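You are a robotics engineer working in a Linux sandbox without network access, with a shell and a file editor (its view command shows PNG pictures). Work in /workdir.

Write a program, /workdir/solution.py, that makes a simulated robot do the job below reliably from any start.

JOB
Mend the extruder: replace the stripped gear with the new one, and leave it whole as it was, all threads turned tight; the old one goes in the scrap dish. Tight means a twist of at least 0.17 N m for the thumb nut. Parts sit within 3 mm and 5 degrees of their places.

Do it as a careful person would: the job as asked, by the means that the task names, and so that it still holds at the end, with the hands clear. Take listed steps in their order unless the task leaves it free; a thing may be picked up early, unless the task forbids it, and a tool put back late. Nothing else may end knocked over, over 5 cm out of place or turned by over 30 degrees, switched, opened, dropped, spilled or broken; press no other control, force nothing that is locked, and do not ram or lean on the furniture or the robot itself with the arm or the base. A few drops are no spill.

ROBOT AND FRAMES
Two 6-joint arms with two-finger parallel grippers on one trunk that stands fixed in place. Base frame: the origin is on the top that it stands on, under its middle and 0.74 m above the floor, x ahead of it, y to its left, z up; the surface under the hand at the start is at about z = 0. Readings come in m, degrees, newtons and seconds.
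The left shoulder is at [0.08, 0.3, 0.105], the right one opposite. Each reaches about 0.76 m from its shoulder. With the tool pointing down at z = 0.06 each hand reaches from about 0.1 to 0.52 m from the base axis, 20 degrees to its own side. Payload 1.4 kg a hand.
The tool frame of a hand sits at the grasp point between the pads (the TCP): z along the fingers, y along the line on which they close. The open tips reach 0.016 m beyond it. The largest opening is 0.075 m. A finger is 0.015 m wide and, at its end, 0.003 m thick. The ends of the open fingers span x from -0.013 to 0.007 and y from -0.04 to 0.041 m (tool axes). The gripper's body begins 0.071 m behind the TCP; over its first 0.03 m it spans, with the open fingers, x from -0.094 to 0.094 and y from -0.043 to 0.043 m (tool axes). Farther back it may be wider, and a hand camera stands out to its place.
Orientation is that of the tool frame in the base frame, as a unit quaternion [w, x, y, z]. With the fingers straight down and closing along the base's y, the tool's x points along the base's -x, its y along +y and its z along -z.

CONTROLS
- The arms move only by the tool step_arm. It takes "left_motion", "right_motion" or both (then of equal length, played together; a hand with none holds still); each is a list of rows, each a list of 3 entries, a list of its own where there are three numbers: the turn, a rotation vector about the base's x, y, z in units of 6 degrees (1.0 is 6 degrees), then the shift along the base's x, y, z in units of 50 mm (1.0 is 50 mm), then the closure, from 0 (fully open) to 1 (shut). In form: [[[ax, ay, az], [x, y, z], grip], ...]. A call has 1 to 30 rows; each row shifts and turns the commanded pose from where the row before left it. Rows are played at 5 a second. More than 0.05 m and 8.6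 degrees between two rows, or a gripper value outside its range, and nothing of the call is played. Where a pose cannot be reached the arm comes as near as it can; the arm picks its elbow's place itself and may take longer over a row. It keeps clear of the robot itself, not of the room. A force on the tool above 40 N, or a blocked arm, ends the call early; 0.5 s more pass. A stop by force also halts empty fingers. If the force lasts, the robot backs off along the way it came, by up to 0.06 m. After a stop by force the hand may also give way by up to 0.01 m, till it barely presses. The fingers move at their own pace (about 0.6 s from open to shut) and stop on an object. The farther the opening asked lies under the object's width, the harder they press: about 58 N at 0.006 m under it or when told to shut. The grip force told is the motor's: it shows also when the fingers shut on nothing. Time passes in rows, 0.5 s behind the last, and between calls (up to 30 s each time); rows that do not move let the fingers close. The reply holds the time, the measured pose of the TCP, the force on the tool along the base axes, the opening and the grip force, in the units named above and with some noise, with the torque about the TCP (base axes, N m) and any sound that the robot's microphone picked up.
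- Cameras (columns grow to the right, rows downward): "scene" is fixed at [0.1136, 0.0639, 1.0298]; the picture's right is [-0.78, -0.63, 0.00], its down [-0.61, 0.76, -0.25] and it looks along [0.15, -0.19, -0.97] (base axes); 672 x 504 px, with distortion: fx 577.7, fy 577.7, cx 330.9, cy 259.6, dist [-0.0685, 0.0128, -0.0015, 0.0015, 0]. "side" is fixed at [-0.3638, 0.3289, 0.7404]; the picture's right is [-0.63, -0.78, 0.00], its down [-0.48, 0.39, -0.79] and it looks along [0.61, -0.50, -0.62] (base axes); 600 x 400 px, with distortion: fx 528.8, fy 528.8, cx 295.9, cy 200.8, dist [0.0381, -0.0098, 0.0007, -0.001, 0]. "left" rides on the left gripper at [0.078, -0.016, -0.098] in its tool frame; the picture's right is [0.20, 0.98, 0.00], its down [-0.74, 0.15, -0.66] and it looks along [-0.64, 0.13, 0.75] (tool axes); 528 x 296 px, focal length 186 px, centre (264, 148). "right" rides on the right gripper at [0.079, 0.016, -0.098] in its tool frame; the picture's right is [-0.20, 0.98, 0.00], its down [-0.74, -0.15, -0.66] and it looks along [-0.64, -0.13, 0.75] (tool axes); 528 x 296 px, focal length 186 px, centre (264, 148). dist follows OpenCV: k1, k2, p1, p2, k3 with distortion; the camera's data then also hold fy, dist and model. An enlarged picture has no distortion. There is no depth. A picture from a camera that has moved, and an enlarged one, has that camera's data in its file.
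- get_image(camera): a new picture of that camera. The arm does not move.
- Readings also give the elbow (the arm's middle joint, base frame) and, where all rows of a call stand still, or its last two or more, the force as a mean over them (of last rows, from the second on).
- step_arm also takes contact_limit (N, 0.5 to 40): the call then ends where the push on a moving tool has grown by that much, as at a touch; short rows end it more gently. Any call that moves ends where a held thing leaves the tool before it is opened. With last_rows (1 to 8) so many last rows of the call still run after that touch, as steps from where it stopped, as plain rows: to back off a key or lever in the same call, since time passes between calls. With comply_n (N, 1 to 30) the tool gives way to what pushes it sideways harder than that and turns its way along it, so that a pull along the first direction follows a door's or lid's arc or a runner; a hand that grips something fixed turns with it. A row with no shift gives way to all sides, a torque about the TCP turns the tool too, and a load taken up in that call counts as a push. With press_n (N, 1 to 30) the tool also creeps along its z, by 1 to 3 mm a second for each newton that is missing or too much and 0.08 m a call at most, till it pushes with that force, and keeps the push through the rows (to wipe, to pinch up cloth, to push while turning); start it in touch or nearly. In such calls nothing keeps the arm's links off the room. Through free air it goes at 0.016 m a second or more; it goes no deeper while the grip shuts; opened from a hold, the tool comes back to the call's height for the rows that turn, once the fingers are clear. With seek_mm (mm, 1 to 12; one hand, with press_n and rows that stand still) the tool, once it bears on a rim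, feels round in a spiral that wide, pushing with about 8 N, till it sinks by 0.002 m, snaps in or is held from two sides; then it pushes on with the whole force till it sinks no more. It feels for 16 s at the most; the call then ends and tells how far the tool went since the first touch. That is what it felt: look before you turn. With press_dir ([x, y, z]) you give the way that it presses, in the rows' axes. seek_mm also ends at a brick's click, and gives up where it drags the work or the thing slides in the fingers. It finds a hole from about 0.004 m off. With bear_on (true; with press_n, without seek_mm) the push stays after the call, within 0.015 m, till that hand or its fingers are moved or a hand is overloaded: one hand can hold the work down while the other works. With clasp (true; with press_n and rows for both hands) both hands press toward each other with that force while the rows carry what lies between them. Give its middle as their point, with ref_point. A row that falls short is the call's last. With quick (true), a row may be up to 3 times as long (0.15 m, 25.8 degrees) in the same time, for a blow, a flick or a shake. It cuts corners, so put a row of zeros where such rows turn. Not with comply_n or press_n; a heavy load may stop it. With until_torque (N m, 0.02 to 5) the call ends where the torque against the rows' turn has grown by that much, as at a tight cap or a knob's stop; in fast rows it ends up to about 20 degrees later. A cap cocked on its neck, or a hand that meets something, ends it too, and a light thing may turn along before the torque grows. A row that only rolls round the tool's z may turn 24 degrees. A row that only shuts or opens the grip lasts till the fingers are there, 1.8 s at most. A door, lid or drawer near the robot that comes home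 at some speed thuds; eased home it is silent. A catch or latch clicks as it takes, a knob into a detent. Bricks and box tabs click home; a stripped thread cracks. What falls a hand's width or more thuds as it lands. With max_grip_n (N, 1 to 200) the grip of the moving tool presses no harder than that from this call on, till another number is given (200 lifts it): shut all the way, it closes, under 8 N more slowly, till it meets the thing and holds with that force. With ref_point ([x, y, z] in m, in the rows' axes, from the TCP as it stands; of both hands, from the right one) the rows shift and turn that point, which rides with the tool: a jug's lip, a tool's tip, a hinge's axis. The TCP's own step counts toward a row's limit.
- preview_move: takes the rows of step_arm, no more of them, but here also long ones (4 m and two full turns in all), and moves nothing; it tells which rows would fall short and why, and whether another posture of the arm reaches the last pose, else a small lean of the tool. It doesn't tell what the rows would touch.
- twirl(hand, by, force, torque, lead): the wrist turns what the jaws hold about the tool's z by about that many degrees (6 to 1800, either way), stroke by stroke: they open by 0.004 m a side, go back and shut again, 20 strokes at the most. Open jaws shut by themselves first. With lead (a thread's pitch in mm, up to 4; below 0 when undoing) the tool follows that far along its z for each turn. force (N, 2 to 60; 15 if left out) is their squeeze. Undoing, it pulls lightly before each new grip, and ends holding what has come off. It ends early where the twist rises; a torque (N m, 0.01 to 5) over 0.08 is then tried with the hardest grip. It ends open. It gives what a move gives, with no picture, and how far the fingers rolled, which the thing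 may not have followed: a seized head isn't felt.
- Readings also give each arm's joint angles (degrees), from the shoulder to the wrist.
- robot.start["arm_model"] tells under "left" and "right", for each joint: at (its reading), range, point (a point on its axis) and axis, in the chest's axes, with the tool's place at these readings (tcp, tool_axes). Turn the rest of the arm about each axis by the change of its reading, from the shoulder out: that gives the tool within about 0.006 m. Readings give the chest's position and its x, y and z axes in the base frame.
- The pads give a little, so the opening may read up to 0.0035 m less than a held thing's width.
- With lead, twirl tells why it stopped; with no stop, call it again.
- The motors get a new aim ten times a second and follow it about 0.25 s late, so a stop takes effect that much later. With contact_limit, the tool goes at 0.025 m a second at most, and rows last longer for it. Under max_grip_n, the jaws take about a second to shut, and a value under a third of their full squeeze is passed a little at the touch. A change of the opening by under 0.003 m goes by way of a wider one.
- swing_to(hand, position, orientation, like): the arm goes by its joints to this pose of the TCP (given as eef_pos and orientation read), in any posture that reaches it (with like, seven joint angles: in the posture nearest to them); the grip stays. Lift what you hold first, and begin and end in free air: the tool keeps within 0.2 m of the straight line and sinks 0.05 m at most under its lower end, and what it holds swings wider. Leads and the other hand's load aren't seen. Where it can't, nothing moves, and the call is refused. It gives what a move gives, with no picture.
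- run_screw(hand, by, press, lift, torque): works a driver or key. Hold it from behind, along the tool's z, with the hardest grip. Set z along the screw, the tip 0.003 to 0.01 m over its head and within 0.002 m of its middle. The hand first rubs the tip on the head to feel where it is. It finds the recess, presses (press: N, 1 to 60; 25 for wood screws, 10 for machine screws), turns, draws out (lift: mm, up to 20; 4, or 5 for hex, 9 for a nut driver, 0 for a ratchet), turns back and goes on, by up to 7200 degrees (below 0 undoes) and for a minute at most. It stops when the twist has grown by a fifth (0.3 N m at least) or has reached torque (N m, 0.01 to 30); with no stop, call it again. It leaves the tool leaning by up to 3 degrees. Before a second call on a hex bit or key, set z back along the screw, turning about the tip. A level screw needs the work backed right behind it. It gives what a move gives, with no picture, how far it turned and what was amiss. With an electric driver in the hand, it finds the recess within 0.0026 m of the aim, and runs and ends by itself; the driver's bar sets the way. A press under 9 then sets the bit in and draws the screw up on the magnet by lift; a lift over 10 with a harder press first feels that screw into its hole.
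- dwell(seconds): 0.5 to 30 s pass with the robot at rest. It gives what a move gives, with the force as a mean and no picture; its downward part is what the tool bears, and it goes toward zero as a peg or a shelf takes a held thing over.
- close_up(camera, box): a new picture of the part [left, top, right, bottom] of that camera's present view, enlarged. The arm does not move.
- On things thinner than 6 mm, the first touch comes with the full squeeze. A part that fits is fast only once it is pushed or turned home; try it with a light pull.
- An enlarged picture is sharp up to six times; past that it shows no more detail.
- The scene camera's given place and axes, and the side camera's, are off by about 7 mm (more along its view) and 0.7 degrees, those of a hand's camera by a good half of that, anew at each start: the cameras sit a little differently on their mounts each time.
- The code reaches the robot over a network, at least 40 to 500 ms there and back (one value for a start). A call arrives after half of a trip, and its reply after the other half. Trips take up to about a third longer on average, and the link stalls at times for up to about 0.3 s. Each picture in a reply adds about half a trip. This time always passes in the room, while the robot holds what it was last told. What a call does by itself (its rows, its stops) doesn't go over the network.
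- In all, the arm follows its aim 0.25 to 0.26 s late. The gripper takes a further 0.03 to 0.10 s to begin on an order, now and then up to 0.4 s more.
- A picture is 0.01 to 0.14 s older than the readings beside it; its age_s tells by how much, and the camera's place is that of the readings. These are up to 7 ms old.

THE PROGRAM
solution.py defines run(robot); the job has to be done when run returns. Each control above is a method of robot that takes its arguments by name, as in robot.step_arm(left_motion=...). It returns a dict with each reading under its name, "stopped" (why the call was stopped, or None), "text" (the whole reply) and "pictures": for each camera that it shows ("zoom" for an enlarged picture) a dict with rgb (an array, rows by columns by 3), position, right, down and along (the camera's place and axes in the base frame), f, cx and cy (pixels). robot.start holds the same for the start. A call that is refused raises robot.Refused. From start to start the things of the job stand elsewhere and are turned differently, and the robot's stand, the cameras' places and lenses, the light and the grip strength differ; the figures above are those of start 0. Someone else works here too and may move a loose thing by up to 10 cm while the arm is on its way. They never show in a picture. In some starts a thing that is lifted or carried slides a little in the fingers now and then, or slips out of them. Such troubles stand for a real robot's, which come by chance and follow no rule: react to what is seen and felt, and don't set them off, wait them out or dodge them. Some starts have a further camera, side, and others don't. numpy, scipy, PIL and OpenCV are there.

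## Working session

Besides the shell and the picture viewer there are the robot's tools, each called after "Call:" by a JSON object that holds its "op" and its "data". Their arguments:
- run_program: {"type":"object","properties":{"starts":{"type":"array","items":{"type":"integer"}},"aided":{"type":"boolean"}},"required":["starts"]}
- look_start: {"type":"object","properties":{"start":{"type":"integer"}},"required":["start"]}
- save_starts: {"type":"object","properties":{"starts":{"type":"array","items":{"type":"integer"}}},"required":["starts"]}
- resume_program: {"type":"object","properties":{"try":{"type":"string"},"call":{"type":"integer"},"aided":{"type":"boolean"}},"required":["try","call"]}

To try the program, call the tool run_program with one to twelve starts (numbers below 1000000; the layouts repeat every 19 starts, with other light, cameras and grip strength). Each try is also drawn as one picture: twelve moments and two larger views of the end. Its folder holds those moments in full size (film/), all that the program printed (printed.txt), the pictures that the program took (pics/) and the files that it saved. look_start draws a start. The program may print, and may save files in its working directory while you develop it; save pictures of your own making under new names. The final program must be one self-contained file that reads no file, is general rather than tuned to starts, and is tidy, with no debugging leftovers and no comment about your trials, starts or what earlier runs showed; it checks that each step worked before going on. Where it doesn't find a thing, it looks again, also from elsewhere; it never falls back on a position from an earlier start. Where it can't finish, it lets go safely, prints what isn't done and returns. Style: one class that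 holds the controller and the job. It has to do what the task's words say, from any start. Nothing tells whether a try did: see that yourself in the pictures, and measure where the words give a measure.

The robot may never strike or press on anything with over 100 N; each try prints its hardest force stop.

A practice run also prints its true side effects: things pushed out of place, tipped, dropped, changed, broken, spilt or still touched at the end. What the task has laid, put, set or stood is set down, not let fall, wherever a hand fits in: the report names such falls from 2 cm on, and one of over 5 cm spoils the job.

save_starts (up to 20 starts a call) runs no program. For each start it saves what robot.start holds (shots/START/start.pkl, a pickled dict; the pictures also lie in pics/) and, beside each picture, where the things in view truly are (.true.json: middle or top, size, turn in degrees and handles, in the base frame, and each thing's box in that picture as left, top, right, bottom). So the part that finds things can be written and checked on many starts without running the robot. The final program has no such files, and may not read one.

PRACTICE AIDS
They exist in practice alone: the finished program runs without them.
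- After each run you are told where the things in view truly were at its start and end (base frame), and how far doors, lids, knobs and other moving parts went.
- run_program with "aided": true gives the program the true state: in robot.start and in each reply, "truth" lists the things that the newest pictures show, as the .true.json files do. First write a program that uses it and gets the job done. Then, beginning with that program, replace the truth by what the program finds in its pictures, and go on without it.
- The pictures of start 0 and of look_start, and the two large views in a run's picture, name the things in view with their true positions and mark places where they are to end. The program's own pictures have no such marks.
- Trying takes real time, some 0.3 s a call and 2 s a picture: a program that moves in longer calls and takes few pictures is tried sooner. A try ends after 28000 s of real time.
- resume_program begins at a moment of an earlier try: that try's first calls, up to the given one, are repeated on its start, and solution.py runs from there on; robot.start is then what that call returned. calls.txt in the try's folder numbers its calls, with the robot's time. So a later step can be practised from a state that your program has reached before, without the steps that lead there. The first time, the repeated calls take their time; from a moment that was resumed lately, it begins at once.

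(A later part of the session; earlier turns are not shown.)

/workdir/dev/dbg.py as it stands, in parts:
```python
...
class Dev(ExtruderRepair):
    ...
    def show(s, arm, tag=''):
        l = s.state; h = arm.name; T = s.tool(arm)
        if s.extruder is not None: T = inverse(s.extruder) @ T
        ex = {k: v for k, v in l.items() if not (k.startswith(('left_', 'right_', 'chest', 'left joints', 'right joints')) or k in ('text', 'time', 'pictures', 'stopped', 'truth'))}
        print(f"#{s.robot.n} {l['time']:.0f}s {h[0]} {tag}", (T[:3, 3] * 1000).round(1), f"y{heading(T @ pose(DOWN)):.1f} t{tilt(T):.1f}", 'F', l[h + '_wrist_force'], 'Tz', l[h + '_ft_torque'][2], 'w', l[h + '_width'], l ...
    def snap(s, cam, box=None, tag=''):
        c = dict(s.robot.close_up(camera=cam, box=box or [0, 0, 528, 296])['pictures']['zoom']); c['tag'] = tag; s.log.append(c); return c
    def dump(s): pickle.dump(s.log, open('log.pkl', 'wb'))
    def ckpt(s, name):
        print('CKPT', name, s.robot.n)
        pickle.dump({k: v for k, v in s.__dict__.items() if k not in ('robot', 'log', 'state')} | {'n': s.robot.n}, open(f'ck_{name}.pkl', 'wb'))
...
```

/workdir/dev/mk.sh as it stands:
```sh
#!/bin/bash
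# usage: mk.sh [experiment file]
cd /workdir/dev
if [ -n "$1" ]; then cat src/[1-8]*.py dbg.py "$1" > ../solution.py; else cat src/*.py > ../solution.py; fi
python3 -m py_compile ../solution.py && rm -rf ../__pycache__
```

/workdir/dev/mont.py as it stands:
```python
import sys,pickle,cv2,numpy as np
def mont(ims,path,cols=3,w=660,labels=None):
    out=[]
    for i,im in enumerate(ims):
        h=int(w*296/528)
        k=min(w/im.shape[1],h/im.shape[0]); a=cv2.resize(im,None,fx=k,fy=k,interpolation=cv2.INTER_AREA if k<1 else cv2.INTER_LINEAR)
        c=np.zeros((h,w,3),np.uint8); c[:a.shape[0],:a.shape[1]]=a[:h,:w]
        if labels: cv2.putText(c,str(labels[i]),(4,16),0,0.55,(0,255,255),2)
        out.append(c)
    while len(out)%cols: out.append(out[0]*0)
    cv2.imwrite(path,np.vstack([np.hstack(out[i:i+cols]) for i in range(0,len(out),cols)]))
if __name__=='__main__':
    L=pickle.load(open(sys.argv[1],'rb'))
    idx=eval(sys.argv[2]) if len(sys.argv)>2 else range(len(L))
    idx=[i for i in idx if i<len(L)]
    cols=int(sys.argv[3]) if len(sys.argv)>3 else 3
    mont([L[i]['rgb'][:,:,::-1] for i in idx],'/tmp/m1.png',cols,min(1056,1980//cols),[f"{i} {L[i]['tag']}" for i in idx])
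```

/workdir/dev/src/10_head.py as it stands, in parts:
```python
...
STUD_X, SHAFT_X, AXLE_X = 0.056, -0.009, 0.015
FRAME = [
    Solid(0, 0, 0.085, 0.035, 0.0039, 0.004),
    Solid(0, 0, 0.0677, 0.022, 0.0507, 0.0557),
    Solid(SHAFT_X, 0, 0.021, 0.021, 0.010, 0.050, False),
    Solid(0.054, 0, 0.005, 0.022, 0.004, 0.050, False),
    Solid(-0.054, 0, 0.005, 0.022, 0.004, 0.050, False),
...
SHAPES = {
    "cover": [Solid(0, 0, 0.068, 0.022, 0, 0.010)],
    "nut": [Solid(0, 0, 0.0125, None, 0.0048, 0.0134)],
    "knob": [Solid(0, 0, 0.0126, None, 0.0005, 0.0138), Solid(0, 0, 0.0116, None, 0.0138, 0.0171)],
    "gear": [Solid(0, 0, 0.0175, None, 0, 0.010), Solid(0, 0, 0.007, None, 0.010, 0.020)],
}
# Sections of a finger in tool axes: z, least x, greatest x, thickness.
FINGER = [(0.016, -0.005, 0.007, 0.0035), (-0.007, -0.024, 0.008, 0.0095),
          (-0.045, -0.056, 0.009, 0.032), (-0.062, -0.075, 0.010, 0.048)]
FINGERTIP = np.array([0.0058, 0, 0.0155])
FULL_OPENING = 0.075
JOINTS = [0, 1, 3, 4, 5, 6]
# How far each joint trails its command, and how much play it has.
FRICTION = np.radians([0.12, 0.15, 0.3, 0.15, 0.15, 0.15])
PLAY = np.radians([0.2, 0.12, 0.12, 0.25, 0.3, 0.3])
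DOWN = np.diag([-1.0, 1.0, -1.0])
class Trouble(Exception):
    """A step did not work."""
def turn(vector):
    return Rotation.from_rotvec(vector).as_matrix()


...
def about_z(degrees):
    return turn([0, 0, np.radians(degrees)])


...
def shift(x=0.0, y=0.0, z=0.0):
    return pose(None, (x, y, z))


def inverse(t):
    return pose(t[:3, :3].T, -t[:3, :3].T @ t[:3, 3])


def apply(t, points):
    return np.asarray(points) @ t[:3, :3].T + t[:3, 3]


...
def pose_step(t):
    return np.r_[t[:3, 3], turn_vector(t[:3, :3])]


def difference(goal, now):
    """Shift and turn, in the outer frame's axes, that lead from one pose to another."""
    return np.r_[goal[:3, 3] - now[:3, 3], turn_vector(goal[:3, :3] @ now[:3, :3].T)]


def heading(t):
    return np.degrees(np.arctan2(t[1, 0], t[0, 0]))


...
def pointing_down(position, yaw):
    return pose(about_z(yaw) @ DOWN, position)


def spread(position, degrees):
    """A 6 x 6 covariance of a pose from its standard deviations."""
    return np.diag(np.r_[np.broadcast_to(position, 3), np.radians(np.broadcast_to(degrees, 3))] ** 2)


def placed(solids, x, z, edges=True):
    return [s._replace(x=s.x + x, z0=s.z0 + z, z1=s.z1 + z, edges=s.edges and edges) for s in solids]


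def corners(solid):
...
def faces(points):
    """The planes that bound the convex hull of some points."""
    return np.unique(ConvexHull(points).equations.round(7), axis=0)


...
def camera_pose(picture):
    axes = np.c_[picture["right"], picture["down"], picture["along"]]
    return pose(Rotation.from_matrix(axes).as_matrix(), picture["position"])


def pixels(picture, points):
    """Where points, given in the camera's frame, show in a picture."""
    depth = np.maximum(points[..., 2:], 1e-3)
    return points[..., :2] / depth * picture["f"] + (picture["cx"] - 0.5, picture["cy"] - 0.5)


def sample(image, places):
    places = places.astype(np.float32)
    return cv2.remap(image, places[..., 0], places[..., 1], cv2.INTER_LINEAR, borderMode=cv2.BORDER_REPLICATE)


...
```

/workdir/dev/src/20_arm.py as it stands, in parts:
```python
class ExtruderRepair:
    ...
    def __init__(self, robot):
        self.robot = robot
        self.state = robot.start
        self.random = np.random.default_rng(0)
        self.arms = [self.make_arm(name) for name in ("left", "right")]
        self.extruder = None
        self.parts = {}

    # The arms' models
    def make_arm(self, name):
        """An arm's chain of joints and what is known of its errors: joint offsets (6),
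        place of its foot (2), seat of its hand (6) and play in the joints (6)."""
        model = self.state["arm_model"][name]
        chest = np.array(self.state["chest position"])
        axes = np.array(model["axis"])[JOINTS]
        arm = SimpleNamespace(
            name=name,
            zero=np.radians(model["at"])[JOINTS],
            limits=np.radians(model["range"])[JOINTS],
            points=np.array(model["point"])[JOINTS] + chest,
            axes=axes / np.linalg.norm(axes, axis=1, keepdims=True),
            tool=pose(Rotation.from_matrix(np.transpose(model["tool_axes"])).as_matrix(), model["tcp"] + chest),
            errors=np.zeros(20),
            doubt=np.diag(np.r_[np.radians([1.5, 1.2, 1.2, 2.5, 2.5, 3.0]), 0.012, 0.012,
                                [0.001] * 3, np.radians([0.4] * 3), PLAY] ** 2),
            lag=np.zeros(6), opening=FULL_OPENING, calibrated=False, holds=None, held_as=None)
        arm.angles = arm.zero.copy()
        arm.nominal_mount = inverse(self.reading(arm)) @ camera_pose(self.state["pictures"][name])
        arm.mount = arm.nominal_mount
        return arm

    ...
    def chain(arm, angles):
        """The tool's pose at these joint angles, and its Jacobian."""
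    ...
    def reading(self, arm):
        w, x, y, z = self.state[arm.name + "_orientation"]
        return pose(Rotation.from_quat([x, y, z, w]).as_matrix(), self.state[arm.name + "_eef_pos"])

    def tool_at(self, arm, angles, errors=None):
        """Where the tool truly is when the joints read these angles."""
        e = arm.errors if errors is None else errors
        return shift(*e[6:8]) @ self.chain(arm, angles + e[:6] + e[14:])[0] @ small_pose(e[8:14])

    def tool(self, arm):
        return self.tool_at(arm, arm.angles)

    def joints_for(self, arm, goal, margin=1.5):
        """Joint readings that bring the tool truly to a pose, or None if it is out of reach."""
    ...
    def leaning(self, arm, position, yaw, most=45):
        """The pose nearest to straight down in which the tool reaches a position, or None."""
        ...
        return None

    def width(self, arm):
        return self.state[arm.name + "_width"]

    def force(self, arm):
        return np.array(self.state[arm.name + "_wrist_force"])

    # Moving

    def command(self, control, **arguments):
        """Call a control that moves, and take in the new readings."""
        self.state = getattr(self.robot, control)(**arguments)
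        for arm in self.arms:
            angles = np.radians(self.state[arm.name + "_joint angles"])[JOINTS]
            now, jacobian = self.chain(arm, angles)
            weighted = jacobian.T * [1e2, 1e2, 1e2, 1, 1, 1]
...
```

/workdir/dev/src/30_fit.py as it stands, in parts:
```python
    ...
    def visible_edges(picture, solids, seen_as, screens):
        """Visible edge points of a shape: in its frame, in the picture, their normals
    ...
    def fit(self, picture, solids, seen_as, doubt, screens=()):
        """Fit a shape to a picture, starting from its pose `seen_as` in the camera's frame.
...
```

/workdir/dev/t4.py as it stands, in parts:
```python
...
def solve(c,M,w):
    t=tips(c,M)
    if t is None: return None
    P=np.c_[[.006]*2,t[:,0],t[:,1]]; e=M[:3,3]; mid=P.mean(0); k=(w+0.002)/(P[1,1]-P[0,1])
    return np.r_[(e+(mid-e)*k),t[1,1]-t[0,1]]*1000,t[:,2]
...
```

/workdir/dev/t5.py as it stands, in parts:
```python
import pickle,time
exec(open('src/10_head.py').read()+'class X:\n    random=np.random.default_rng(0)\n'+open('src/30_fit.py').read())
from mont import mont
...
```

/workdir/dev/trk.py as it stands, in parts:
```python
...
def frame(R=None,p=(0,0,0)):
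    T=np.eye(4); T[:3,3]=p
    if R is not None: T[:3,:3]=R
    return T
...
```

View /tmp/m1.png

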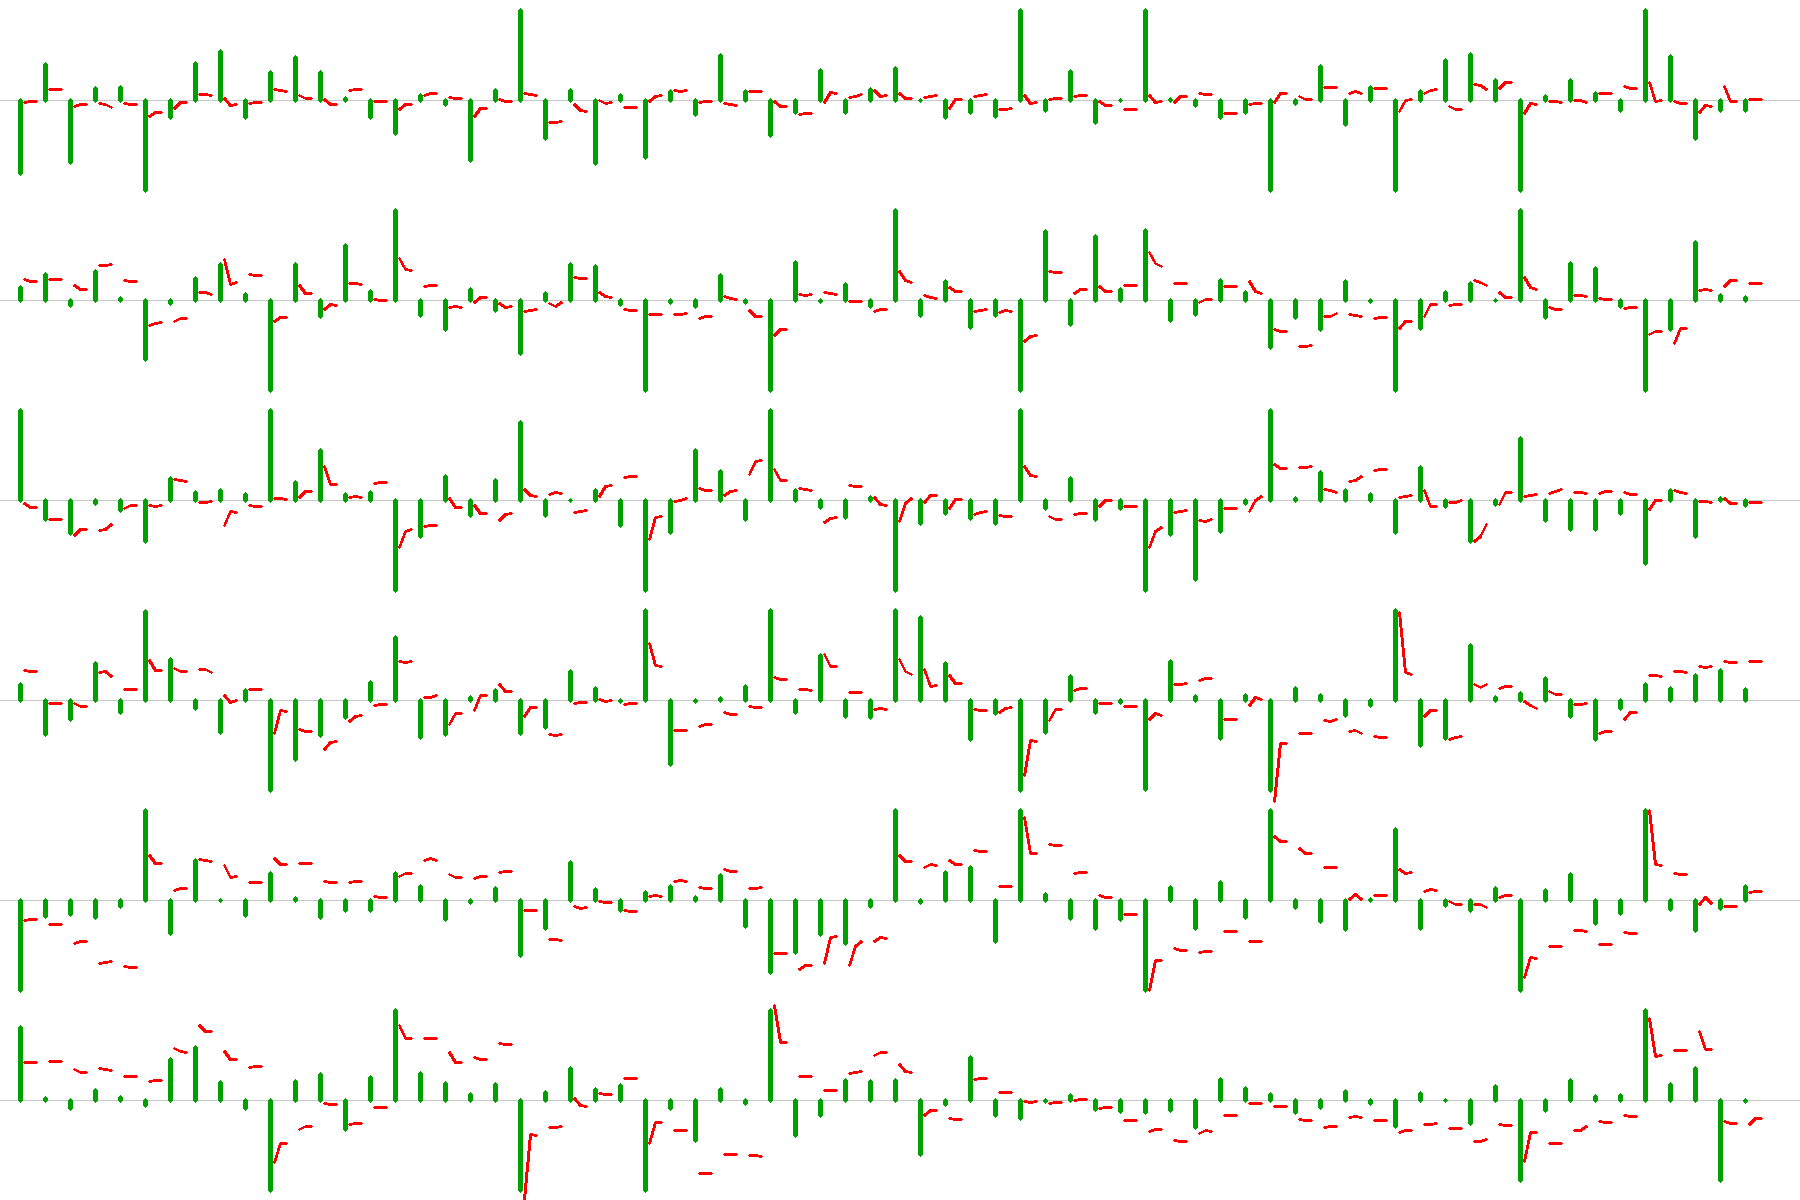

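```bash
cd /workdir/dev; python3 - <<'E'
s=open('src/10_head.py').read()
s=s.replace("# How far each joint trails its command, and how much play it has.\nFRICTION = np.radians([0.12, 0.15, 0.3, 0.15, 0.15, 0.15])\n","# The play in each joint.\n")
s=s.replace('''FINGER = [(0.016, -0.005, 0.007, 0.0035), (-0.007, -0.024, 0.008, 0.0095),
          (-0.045, -0.056, 0.009, 0.032), (-0.062, -0.075, 0.010, 0.048)]''','''FINGER = [(0.016, -0.005, 0.0065, 0.003), (-0.006, -0.023, 0.007, 0.007),
          (-0.040, -0.052, 0.008, 0.022), (-0.062, -0.075, 0.010, 0.045)]''')
s=s.replace('''# Sections of a finger''','''# The height of the grasp point over a part's foot, and the part's width there.
GRIPS = {"cover": (0.0177, 0.044), "nut": (0.0185, 0.025), "knob": (0.018, 0.025), "gear": (0.0275, 0.014)}
# The kind of each part, and its seat in the extruder's frame as (x, z).
SEATS = {
    "feed knob": ("knob", SHAFT_X, 0.094),
    "first thumb nut": ("nut", -STUD_X, 0.092),
    "second thumb nut": ("nut", STUD_X, 0.092),
    "cover": ("cover", 0.0, 0.082),
    "stripped gear": ("gear", AXLE_X, 0.059),
    "new gear": ("gear", AXLE_X, 0.059),
}
# Sections of a finger''')
open('src/10_head.py','w').write(s)
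s=open('src/20_arm.py').read()
s=s.replace("lag=np.zeros(6), opening","opening").replace("holds=None, held_as=None","holds=None")
s=s.replace("        self.parts = {}\n","""        self.parts = {name: SimpleNamespace(name=name, kind=kind, seat=shift(x, 0, z), mounted=name != "new gear",
                                            pose=None, in_hand=None)
                      for name, (kind, x, z) in SEATS.items()}
""")
s=s[:s.index("    # Moving")]+'''    def note(self, arm, angles, reading):
        """Take in an arm's joint readings, sharpened by the reading of its tool. What was
        known of the play in a joint fades as that joint moves."""
        now, jacobian = self.chain(arm, angles)
        weighted = jacobian.T * [100, 100, 100, 1, 1, 1]
        angles = angles + np.linalg.solve(weighted @ jacobian + np.eye(6), weighted @ difference(reading, now))
        travel = np.degrees(np.abs(angles - arm.angles))
        kept = np.r_[np.ones(14), np.exp(-np.maximum(travel - 0.05, 0))]
        arm.errors *= kept
        arm.doubt = arm.doubt * np.outer(kept, kept) + np.diag(
            np.r_[np.radians(0.015) ** 2 * travel, np.zeros(8), PLAY ** 2 * (1 - kept[14:] ** 2)])
        arm.angles = angles

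    # Moving

    def command(self, control, **arguments):
        """Call a control that moves, and take in the new readings."""
        self.state = getattr(self.robot, control)(**arguments)
        for arm in self.arms:
            self.note(arm, np.radians(self.state[arm.name + "_joint angles"])[JOINTS], self.reading(arm))
        return self.state

    def play(self, arm, steps, rest=0, **options):
        """Play rows, each a shift and a turn in the base's axes, then some rows at rest.
        Returns why the arm stopped early, if it did."""
        grip = float(np.clip(1 - arm.opening / FULL_OPENING, 0, 1))
        rows = [[(np.degrees(step[3:]) / 6).tolist(), (step[:3] / 0.05).tolist(), grip]
                for step in [*steps, *np.zeros((rest, 6))]]
        for first in range(0, len(rows), 30):
            if self.command("step_arm", **{arm.name + "_motion": rows[first:first + 30]}, **options)["stopped"]:
                break
        return self.state["stopped"]

    def follow(self, arm, way, pace=0.025, rest=2, **options):
        """Move smoothly through joint readings, by at most `pace` a row."""
        way = np.array([arm.angles, *way])
        poses = [self.chain(arm, angles)[0] for angles in way]
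        legs = [difference(b, a) for a, b in zip(poses, poses[1:])]
        rows = np.r_[0, np.cumsum([max(np.linalg.norm(leg[:3]) / pace, np.linalg.norm(leg[3:]) / 0.13, 1e-6)
                                   for leg in legs])]
        share = np.linspace(0, 1, int(np.ceil(rows[-1] * 1.2)) + 1)
        share = 0.6 * share + 0.4 * share ** 2 * (3 - 2 * share)
        poses = [self.chain(arm, np.array([np.interp(at, rows, joint) for joint in way.T]))[0]
                 for at in share * rows[-1]]
        return self.play(arm, [difference(b, a) for a, b in zip(poses, poses[1:])], rest, **options)

    def move(self, arm, goal, pace=0.025, rest=2, **options):
        """Move the tool in a straight line to a pose."""
        now = self.tool(arm)
        step = difference(goal, now)
        count = int(max(np.linalg.norm(step[:3]) / 0.015, np.linalg.norm(step[3:]) / 0.15)) + 1
        way = [self.joints_for(arm, pose(turn(step[3:] * k) @ now[:3, :3], now[:3, 3] + step[:3] * k), 0.6)
               for k in np.arange(1, count + 1) / count]
        if way[-1] is None:
            raise Trouble(f"the {arm.name} hand does not reach {goal[:3, 3].round(3)}")
        return self.follow(arm, [angles for angles in way if angles is not None], pace, rest, **options)

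    def settle(self, arm, goal, within=0.0006, tries=6):
        """Move to a pose in free air, and correct what the joints' friction leaves over."""
        for attempt in range(tries):
            miss = difference(goal, self.tool(arm))
            level = np.linalg.norm(miss[3:]) < 0.012
            if level and np.linalg.norm(miss[:2]) < within and abs(miss[2]) < 1.5 * within:
                return
            if np.linalg.norm(miss[:3]) > 0.005 or np.linalg.norm(miss[3:]) > 0.04:
                stopped = self.move(arm, goal)
            else:
                stopped = self.play(arm, [miss * np.repeat([0.7, 0.2 if level else 0.7], 3)], rest=2)
            if stopped:
                raise Trouble(f"the {arm.name} hand was stopped: {stopped}")

    def set_opening(self, arm, opening, rest=1, **options):
        arm.opening = opening
        self.play(arm, [], rest, **options)

'''
s=s.replace('''    def force(self, arm):
        return np.array(self.state[arm.name + "_wrist_force"])

''','''    def force(self, arm):
        return np.array(self.state[arm.name + "_wrist_force"])

''')
open('src/20_arm.py','w').write(s)
E
cat > src/40_see.py <<'E'
    # Seeing with a hand camera

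    def camera(self, arm, errors=None):
        return self.tool_at(arm, arm.angles, errors) @ arm.mount

    def hand_picture(self, arm, points=None, margin=0.01):
        """A picture from a hand, enlarged around some points if they are given."""
        whole = self.state_picture(arm.name)
        size = np.array(whole["rgb"].shape[1::-1])
        middle, zoom = size / 2, 1.0
        if points is not None:
            seen = apply(inverse(self.camera(arm)), points)
            places = pixels(whole, seen)
            pad = margin * whole["f"] / max(np.median(seen[:, 2]), 0.05)
            low, high = np.clip(places.min(0) - pad, 0, size), np.clip(places.max(0) + pad, 0, size)
            zoom = float(np.clip((size / np.maximum(high - low, 1)).min(), 1, 6))
            middle = np.clip((low + high) / 2, size / zoom / 2, size - size / zoom / 2)
        box = np.r_[middle - size / zoom / 2, middle + size / zoom / 2].round().astype(int).tolist()
        picture = self.robot.close_up(camera=arm.name, box=box)["pictures"]["zoom"]
        self.note(arm, arm.angles, camera_pose(picture) @ inverse(arm.nominal_mount))
        return picture

    def state_picture(self, camera):
        return self.robot.start["pictures"][camera]

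    def screens(self, arm, held=True):
        """The fingers, and what they hold, as bodies in the camera's frame."""
        half = self.width(arm) / 2
        bodies = [[(x, side * (half + out), z) for z, low, high, thick in FINGER[k:k + 2]
                   for x in (low, high) for out in (0, thick)] for side in (1, -1) for k in range(len(FINGER) - 1)]
        if held and arm.holds:
            bodies += [apply(arm.holds.in_hand, corners(solid)) for solid in SHAPES[arm.holds.kind]]
        return [faces(apply(inverse(arm.mount), body)) for body in bodies]

    def find_fingertips(self, arm):
        """Correct the camera's place on the hand by where the open fingertips show."""
        picture = self.hand_picture(arm, apply(self.tool(arm), FINGERTIP + [[0, -0.04, 0], [0, 0.04, 0]]), 0.012)
        ys, zs = np.arange(-0.056, 0.056, 1e-4), np.arange(0.036, -0.012, -1e-4)
        plane = np.stack(np.broadcast_arrays(FINGERTIP[0], ys[None], zs[:, None]), -1)
        image = sample(cv2.GaussianBlur(picture["rgb"].astype(np.float32), (0, 0), 0.8),
                       pixels(picture, apply(inverse(arm.nominal_mount), plane)))
        colour = 2 * image[..., 1] - (image[..., 0] + image[..., 2]) / 2
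        tips = []
        for side in (ys < 0, ys > 0):
            half = colour[:, side]
            finger, table = np.percentile(half[-60:], 12), np.median(half[:250])
            count, labels, stats, _ = cv2.connectedComponentsWithStats((half < (finger + table) / 2).astype(np.uint8))
            if table - finger < 20 or count < 2:
                return False
            blob = labels == 1 + stats[1:, cv2.CC_STAT_AREA].argmax()
            top = np.argmax(blob.sum(1) >= 12)
            end = blob[top + 10:top + 20]
            if not (0 < top < len(zs) - 40 and 20 < end.sum(1).mean() < 50):
                return False
            tips.append((FINGERTIP[0], ys[side][end.any(0)].mean(), zs[top]))
        tips, eye = np.array(tips), arm.nominal_mount[:3, 3]
        offset = FINGERTIP - eye - (tips.mean(0) - eye) * (FULL_OPENING + 0.0033) / (tips[1, 1] - tips[0, 1])
        if abs(tips[1, 2] - tips[0, 2]) > 0.003 or np.linalg.norm(offset) > 0.014:
            return False
        arm.mount = shift(*offset) @ arm.nominal_mount
        return True

    def extruder_shape(self, without=None):
        solids = list(FRAME)
        for part in self.parts.values():
            if part.mounted and part is not without:
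                solids += placed(SHAPES[part.kind], part.seat[0, 3], part.seat[2, 3], part.kind != "gear")
        return solids

    def sight_extruder(self, arm, without=None):
        """Correct an arm's model by a picture of the extruder. Returns whether that worked."""
        solids = self.extruder_shape(without)
        points = apply(self.extruder, np.vstack([corners(solid) for solid in solids]))
        picture = self.hand_picture(arm, points, 0.004 if arm.calibrated else 0.02)

        def seen_with(errors):
            return inverse(self.camera(arm, errors)) @ self.extruder

        before = seen_with(arm.errors)
        slope = np.transpose([pose_step(inverse(before) @ seen_with(arm.errors + 1e-5 * e)) / 1e-5 for e in np.eye(20)])
        doubt = slope @ arm.doubt @ slope.T + spread(0.0001, 0.05)
        found = self.fit(picture, solids, before, doubt, self.screens(arm))
        if found.share < 0.6:
            return False
        gain = arm.doubt @ slope.T @ np.linalg.inv(doubt)
        for _ in range(2):
            arm.errors = arm.errors + gain @ pose_step(inverse(seen_with(arm.errors)) @ found.pose)
        left = np.linalg.inv(np.linalg.inv(doubt) + found.information / 4)
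        arm.doubt = arm.doubt - gain @ (doubt - left) @ gain.T
        return True

    def sight_held(self, arm, doubt):
        """Measure how the hand holds its part. Returns whether that worked."""
        part = arm.holds
        solids = SHAPES[part.kind]
        points = apply(self.tool(arm) @ part.in_hand, np.vstack([corners(solid) for solid in solids]))
        found = self.fit(self.hand_picture(arm, points, 0.006), solids, inverse(arm.mount) @ part.in_hand, doubt,
                         self.screens(arm, held=False))
        if found.share > 0.5:
            part.in_hand = arm.mount @ found.pose
        return found.share > 0.5

E
python3 - <<'E'
s=open('/workdir/dev/dbg.py').read()
s=s.replace("    def dump(s)",'''    def fit(s, picture, solids, seen_as, doubt, screens=(), **k):
        f = super().fit(picture, solids, seen_as, doubt, screens, **k)
        e = s.visible_edges(picture, solids, f.pose, screens)[0]
        tag = f"#{s.robot.n} n{len(solids)} sh{f.share:.2f}"
        s.log.append(dict(picture, tag=tag, fit=(solids, seen_as, doubt, screens), pose=f.pose, edges=e, k=k))
        if s.loud: print(f'   fit[{len(s.log)-1}]', tag, len(e), 'step', (f.step[:3] * 1000).round(1), np.degrees(f.step[3:]).round(1))
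        return f
    def find_fingertips(s, arm):
        ok = super().find_fingertips(arm)
        print('tips', arm.name, ok, ((arm.mount - arm.nominal_mount)[:3, 3] * 1000).round(1)); return ok
    def held(s, arm, tag=''):
        T = arm.holds.in_hand; print('   held', tag, arm.holds.name, (T[:3, 3] * 1000).round(1), 'axis', np.degrees(T[:2, 2]).round(1), 'yaw', round(heading(T), 1))
    def settle(s, arm, goal, *a, **k):
        n = s.robot.n; super().settle(arm, goal, *a, **k); m = difference(goal, s.tool(arm))
        if s.loud: print('   settle', s.robot.n - n, (m[:3] * 1000).round(1), np.degrees(m[3:]).round(1))
    def dump(s)''')
open('/workdir/dev/dbg.py','w').write(s)
s=open('/workdir/dev/mont.py').read()
s=s.replace("    mont([L[i]['rgb'][:,:,::-1] for i in idx]","""    def dr(c):
        im=cv2.resize(c['rgb'][:,:,::-1],None,fx=2,fy=2,interpolation=cv2.INTER_CUBIC)
        for u in c.get('edges',[]): cv2.circle(im,(int(u[0]*2+1),int(u[1]*2+1)),1,(255,0,255),-1)
        return im
    mont([dr(L[i]) for i in idx]""").replace("min(1056,1980//cols)","min(900,1800//cols)")
open('/workdir/dev/mont.py','w').write(s)
E
cat > e2.py <<'E'
def run(robot):
    j=Dev(robot); a=j.arms[0]; j.loud=True
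    try: go(j,a)
    finally: j.dump()
def go(j,a):
    j.extruder=E=pose(about_z(-90),[.235,.03,0])
    j.move(a,pointing_down([0.25,0.25,0.15],-30))
    j.find_fingertips(a)
    for x,y,yaw in ((.245,.04,0),(.245,.02,-50),(.24,.06,30)):
        j.move(a,j.leaning(a,[x,y,.155],yaw)); j.sight_extruder(a); a.calibrated=True
    print(np.degrees(a.errors[:6]).round(2),(a.errors[6:11]*1000).round(1))
    def approach(p,yaw,extra=0.014):
        h,w=GRIPS[p.kind]; c=apply(E@p.seat,[0,0,h])
        a.opening=w+extra
        j.move(a,j.leaning(a,c+[0,0,.03],yaw)); j.settle(a,pointing_down(c+[0,0,.02],yaw),0.001); j.sight_extruder(a)
        j.settle(a,pointing_down(c+[0,0,.006],yaw)); j.sight_extruder(a)
        j.settle(a,pointing_down(c,yaw)); j.sight_extruder(a); j.show(a,'at '+p.name)
    p=j.parts['feed knob']; approach(p,-40)
    j.set_opening(a,0,rest=3); j.show(a,'shut')
    p.mounted=False; a.holds=p; p.in_hand=inverse(j.tool(a))@E@p.seat; j.held(a)
    j.sight_extruder(a); j.show(a); p.in_hand=inverse(j.tool(a))@E@p.seat; j.held(a,'by seat')
    j.sight_held(a,spread(.002,2)); j.held(a)
    j.ckpt('knob')
    for i in range(10):
        j.play(a,[np.r_[0,0,.003,0,0,0]],rest=1); j.show(a,'pull')
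    j.sight_held(a,spread(.002,2)); j.held(a); j.sight_extruder(a)
    j.move(a,j.leaning(a,[.22,.2,.15],-40)); j.move(a,pointing_down([.22,.25,.03],-40))
    for i in range(8):
        j.play(a,[np.r_[0,0,-.002,0,0,0]],rest=2); j.show(a,'down')
        if abs(j.force(a)[2])>6: break
    j.set_opening(a,.04,rest=2); a.holds=None; j.snap('left',[176,80,352,179],'released')
    j.move(a,pointing_down([.22,.25,.15],-40))
    p=j.parts['first thumb nut']; approach(p,-40)
    j.ckpt('nut')
    for i in range(6):
        r=j.command('twirl',hand='left',by=-360,force=30,lead=-0.8); j.show(a,'twirl'); j.snap('left',[176,80,352,179],'twirl')
E
./mk.sh e2.py
```

```text
(no output)
```

Call:
{"op": "run_program", "data": {"starts": [0]}}

```text
start 0: the program crashed; ended at 311 s after 76 calls; force stops 0; side effects: none; picture: runs/008_start0/film.png
truly, at the start (base frame, m): new gear middle [0.113, -0.08, 0.01], turned -165.0 degrees; extruder cover middle [0.235, 0.03, 0.087], turned -90.0 degrees; thumb nut middle [0.235, 0.086, 0.099], turned -90.0 degrees; thumb nut middle [0.235, -0.026, 0.099], turned -90.0 degrees; feed knob middle [0.235, 0.039, 0.103], turned -90.0 degrees; stripped gear middle [0.235, 0.015, 0.069], turned -90.0 degrees; scrap top [0.222, -0.133, 0.004], turned -176.0 degrees; scrap dish middle [0.222, -0.133, 0.013], turned -176.0 degrees; leaflet middle [0.531, -0.01, 0.133], turned -72.0 degrees; filament spool middle [0.615, -0.51, 0.033], turned 144.0 degrees; stock carton middle [0.615, 0.55, 0.055], turned -95.0 degrees
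truly, at the end (base frame, m): new gear middle [0.113, -0.08, 0.01], turned -165.0 degrees; extruder cover middle [0.235, 0.03, 0.087], turned -90.0 degrees; thumb nut middle [0.235, 0.086, 0.104], turned -125.0 degrees; thumb nut middle [0.235, -0.026, 0.099], turned -90.0 degrees; feed knob middle [0.189, 0.223, 0.009], turned -87.0 degrees; stripped gear middle [0.235, 0.015, 0.069], turned -90.0 degrees; scrap top [0.222, -0.133, 0.004], turned -176.0 degrees; scrap dish middle [0.222, -0.133, 0.013], turned -176.0 degrees; leaflet middle [0.531, -0.01, 0.133], turned -72.0 degrees; filament spool middle [0.615, -0.51, 0.033], turned 144.0 degrees
 t2.1 F [0.7, 0.0, 0.8] Tz -0.02 w 0.0 44.0  
#42 55s l down [-221.4  -23.6   35.6] y50.2 t2.4 F [-0.2, 0.8, 1.3] Tz -0.01 w 0.0 44.2  
#43 56s l down [-221.3  -23.3   33.6] y50.2 t2.4 F [-0.7, 1.1, 1.2] Tz 0.0 w 0.0 43.7  
#44 57s l down [-221.2  -23.4   31.5] y50.2 t2.3 F [-0.8, 0.6, 0.6] Tz 0.01 w 0.0 44.3  
#45 59s l down [-221.3  -23.6   30.1] y50.2 t2.4 F [-1.0, -0.1, -0.2] Tz 0.0 w 0.0 45.0  
#46 60s l down [-221.3  -23.6   30. ] y50.2 t2.4 F [-0.7, 1.1, 0.1] Tz -0.02 w 0.0 43.9  
#47 61s l down [-221.3  -23.6   30. ] y50.2 t2.4 F [-1.1, 0.5, 0.4] Tz 0.0 w 0.0 44.6  
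#48 62s l down [-221.3  -23.7   30. ] y50.2 t2.4 F [-1.0, 0.0, -0.3] Tz -0.05 w 0.0 44.0  
   settle 2 [ 0.6 -0.7 -0.6] [-0.2 -0.3  0.1]
   fit[11] #55 n12 sh0.98 767 step [-0.8  1.3 -0.4] [0.1 0.1 0. ]
   settle 4 [ 0.4 -0.3  0.9] [ 0.  -0.1 -0.1]
   fit[12] #60 n12 sh0.96 745 step [-0.   0.5  0.1] [ 0.  -0.   0.1]
   settle 3 [-0.5 -0.1  0.1] [ 0.2 -0.  -0.1]
   fit[13] #64 n12 sh0.95 736 step [-0.2  0.4 -0.1] [ 0.  -0.   0.1]
#64 82s l at first thumb nut [-56.2   0.5 110.6] y50.1 t0.2 F [1.2, 0.2, 0.3] Tz 0.0 w 0.039 0.0  
CKPT nut 64
#65 119s l twirl [-54.8  -0.7 110. ] y43.2 t0.6 F [0.3, 0.1, -0.5] Tz 0.04 w 0.0378 0.1  {'fingers rolled': -360.0, 'strokes': 4}
#67 156s l twirl [-55.7  -0.2 109.1] y36.1 t0.3 F [-0.4, 0.4, 0.2] Tz 0.02 w 0.038 0.0  {'fingers rolled': -360.0, 'strokes': 4}
#69 192s l twirl [-55.8   0.2 108.9] y30.7 t0.4 F [0.2, -0.1, 0.5] Tz 0.04 w 0.0378 0.2  {'fingers rolled': -360.0, 'strokes': 4}
#71 231s l twirl [-53.8  -0.3 108.8] y22.9 t0.4 F [0.0, -0.4, -0.7] Tz 0.0 w 0.0382 0.0  {'fingers rolled': -360.0, 'strokes': 4}
#73 271s l twirl [-54.   -0.1 109.2] y16.2 t0.7 F [-0.4, -0.5, -1.1] Tz 0.05 w 0.0382 0.0  {'fingers rolled': -360.0, 'strokes': 4}
#75 311s l twirl [-53.1  -0.1 109.1] y10.3 t0.7 F [1.2, -0.5, -0.2] Tz 0.02 w 0.038 0.0  {'fingers rolled': -360.0, 'strokes': 4}
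Traceback (most recent call last):
  File "solution.py", line 631, in run
    finally: j.dump()
             ~~~~~~^^
  File "solution.py", line 622, in dump
    def dump(s): pickle.dump(s.log, open('log.pkl', 'wb'))
                 ~~~~~~~~~~~^^^^^^^^^^^^^^^^^^^^^^^^^^^^^^
_pickle.PicklingError: Can't pickle <class '<run_path>.Solid'>: import of module '<run_path>' failed
```

```bash
cd /workdir/dev; cat > last.sh <<'E'
#!/bin/bash
ls -d /workdir/runs/*/ | sort -V | tail -1
E
chmod +x last.sh; cat $(./last.sh)printed.txt | cut -c1-420; python3 mont.py $(./last.sh)log.pkl "range(3,21)" 3
```

```text
tips left True [-1.8  4.2  0.1]
   fit[0] #4 n14 sh0.96 795 step [6.  1.2 3. ] [ 0.9 -1.1  3.1]
   fit[1] #6 n14 sh0.93 696 step [ 1.2 -0.1  0.9] [-0.2 -0.3 -0.1]
   fit[2] #8 n14 sh0.93 673 step [-0.1  3.5 -0.2] [ 0.3 -0.   0.4]
[ 0.07  0.65  0.04  0.5  -0.   -3.05] [ 2.6 -0.7  0.1  0.  -0. ]
   settle 6 [-0.1  0.9 -0.3] [0.4 0.2 0.3]
   fit[3] #16 n14 sh0.96 760 step [ 0.5 -0.6  0.8] [-0.  -0.2 -0.1]
   settle 4 [-0.  -0.1 -0.4] [-0.2 -0.1  0.2]
   fit[4] #21 n14 sh0.97 747 step [-0.1  0.3 -0.3] [-0.   0.   0.1]
   settle 1 [-0.1  0.2  0.4] [ 0.1 -0.   0.1]
   fit[5] #23 n14 sh0.95 733 step [ 0.1 -0.  -0.1] [-0.1 -0.1  0.1]
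#23 33s l at feed knob [ -9.1   0.5 111.5] y49.8 t0.1 F [1.3, -1.6, -0.3] Tz -0.02 w 0.039 0.1  
#24 35s l shut [ -8.7   0.2 111.7] y49.8 t0.1 F [0.5, -0.3, 0.3] Tz -0.07 w 0.0238 58.2  
   held  feed knob [ 0.4  0.2 17.7] axis [-0.1 -0.1] yaw -130.2
   fit[6] #25 n12 sh0.98 635 step [-0.1  0.2 -0. ] [-0. -0.  0.]
#25 35s l  [ -8.9   0.4 111.4] y49.8 t0.1 F [0.5, -0.3, 0.3] Tz -0.07 w 0.0238 58.2  
   held by seat feed knob [ 0.4 -0.2 17.4] axis [-0.1 -0. ] yaw -130.2
   fit[7] #26 n2 sh0.76 253 step [ 0.2  0.3 -0.4] [-0.9 -0.4 -0. ]
   held  feed knob [ 0.1 -0.1 17.8] axis [-0.5  0.8] yaw -130.1
CKPT knob 26
#27 37s l pull [ -8.1  -0.3 113. ] y49.7 t0.2 F [0.4, 0.4, -0.2] Tz 0.03 w 0.0238 57.7  {'heard': 'pop'}
#28 38s l pull [ -8.3  -0.  115.8] y49.7 t0.2 F [-0.6, 1.4, -2.5] Tz 0.03 w 0.0238 58.5  
#29 39s l pull [ -8.1  -0.  119.5] y49.7 t0.2 F [-1.4, 1.0, -1.3] Tz 0.04 w 0.0238 58.4  
#30 40s l pull [ -7.7  -0.5 122.3] y49.6 t0.2 F [-0.5, 1.8, -1.4] Tz -0.02 w 0.0238 58.3  
#31 41s l pull [ -5.9   0.2 126.4] y49.6 t0.7 F [-0.8, 1.8, -0.5] Tz 0.01 w 0.0238 58.2  
#32 42s l pull [ -5.5   0.9 128.1] y49.5 t0.9 F [-0.3, 0.6, -0.9] Tz -0.01 w 0.0238 58.0  
#33 43s l pull [ -5.7   1.  131.8] y49.5 t0.9 F [-1.3, 2.7, -0.9] Tz 0.0 w 0.0238 58.2  
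#34 44s l pull [ -5.7   1.3 134.5] y49.6 t1.0 F [-1.7, 1.8, -1.4] Tz -0.01 w 0.0238 58.4  
#35 46s l pull [ -5.9   1.5 137.8] y49.7 t1.0 F [-1.6, 2.7, -1.8] Tz -0.01 w 0.0238 58.1  
#36 46s l pull [ -5.9   1.7 140.9] y49.7 t1.0 F [-2.1, 2.8, -1.4] Tz 0.01 w 0.0238 57.4  
   fit[8] #37 n2 sh0.73 254 step [ 0.1 -0.  -0. ] [-0.1 -0.3 -0. ]
   held  feed knob [ 0.  -0.2 17.8] axis [-0.3  1.1] yaw -130.2
   fit[9] #38 n12 sh0.99 654 step [-0.4 -0.3 -0.2] [-0.   0.1 -0.1]
#41 54s l down [-221.6  -22.8   36.9] y50.2 t2.1 F [0.7, 0.0, 0.8] Tz -0.02 w 0.0 44.0  
#42 55s l down [-221.4  -23.6   35.6] y50.2 t2.4 F [-0.2, 0.8, 1.3] Tz -0.01 w 0.0 44.2  
#43 56s l down [-221.3  -23.3   33.6] y50.2 t2.4 F [-0.7, 1.1, 1.2] Tz 0.0 w 0.0 43.7  
#44 57s l down [-221.2  -23.4   31.5] y50.2 t2.3 F [-0.8, 0.6, 0.6] Tz 0.01 w 0.0 44.3  
#45 59s l down [-221.3  -23.6   30.1] y50.2 t2.4 F [-1.0, -0.1, -0.2] Tz 0.0 w 0.0 45.0  
#46 60s l down [-221.3  -23.6   30. ] y50.2 t2.4 F [-0.7, 1.1, 0.1] Tz -0.02 w 0.0 43.9  
#47 61s l down [-221.3  -23.6   30. ] y50.2 t2.4 F [-1.1, 0.5, 0.4] Tz 0.0 w 0.0 44.6  
#48 62s l down [-221.3  -23.7   30. ] y50.2 t2.4 F [-1.0, 0.0, -0.3] Tz -0.05 w 0.0 44.0  
   settle 2 [ 0.6 -0.7 -0.6] [-0.2 -0.3  0.1]
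   fit[11] #55 n12 sh0.98 767 step [-0.8  1.3 -0.4] [0.1 0.1 0. ]
   settle 4 [ 0.4 -0.3  0.9] [ 0.  -0.1 -0.1]
   fit[12] #60 n12 sh0.96 745 step [-0.   0.5  0.1] [ 0.  -0.   0.1]
   settle 3 [-0.5 -0.1  0.1] [ 0.2 -0.  -0.1]
   fit[13] #64 n12 sh0.95 736 step [-0.2  0.4 -0.1] [ 0.  -0.   0.1]
#64 82s l at first thumb nut [-56.2   0.5 110.6] y50.1 t0.2 F [1.2, 0.2, 0.3] Tz 0.0 w 0.039 0.0  
CKPT nut 64
#65 119s l twirl [-54.8  -0.7 110. ] y43.2 t0.6 F [0.3, 0.1, -0.5] Tz 0.04 w 0.0378 0.1  {'fingers rolled': -360.0, 'strokes': 4}
#67 156s l twirl [-55.7  -0.2 109.1] y36.1 t0.3 F [-0.4, 0.4, 0.2] Tz 0.02 w 0.038 0.0  {'fingers rolled': -360.0, 'strokes': 4}
#69 192s l twirl [-55.8   0.2 108.9] y30.7 t0.4 F [0.2, -0.1, 0.5] Tz 0.04 w 0.0378 0.2  {'fingers rolled': -360.0, 'strokes': 4}
#71 231s l twirl [-53.8  -0.3 108.8] y22.9 t0.4 F [0.0, -0.4, -0.7] Tz 0.0 w 0.0382 0.0  {'fingers rolled': -360.0, 'strokes': 4}
#73 271s l twirl [-54.   -0.1 109.2] y16.2 t0.7 F [-0.4, -0.5, -1.1] Tz 0.05 w 0.0382 0.0  {'fingers rolled': -360.0, 'strokes': 4}
#75 311s l twirl [-53.1  -0.1 109.1] y10.3 t0.7 F [1.2, -0.5, -0.2] Tz 0.02 w 0.038 0.0  {'fingers rolled': -360.0, 'strokes': 4}
Traceback (most recent call last):
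  File "solution.py", line 631, in run
    finally: j.dump()
             ~~~~~~^^
  File "solution.py", line 622, in dump
    def dump(s): pickle.dump(s.log, open('log.pkl', 'wb'))
                 ~~~~~~~~~~~^^^^^^^^^^^^^^^^^^^^^^^^^^^^^^
_pickle.PicklingError: Can't pickle <class '<run_path>.Solid'>: import of module '<run_path>' failedTraceback (most recent call last):
  File "/workdir/dev/mont.py", line 13, in <module>
    L=pickle.load(open(sys.argv[1],'rb'))
EOFError: Ran out of input
```

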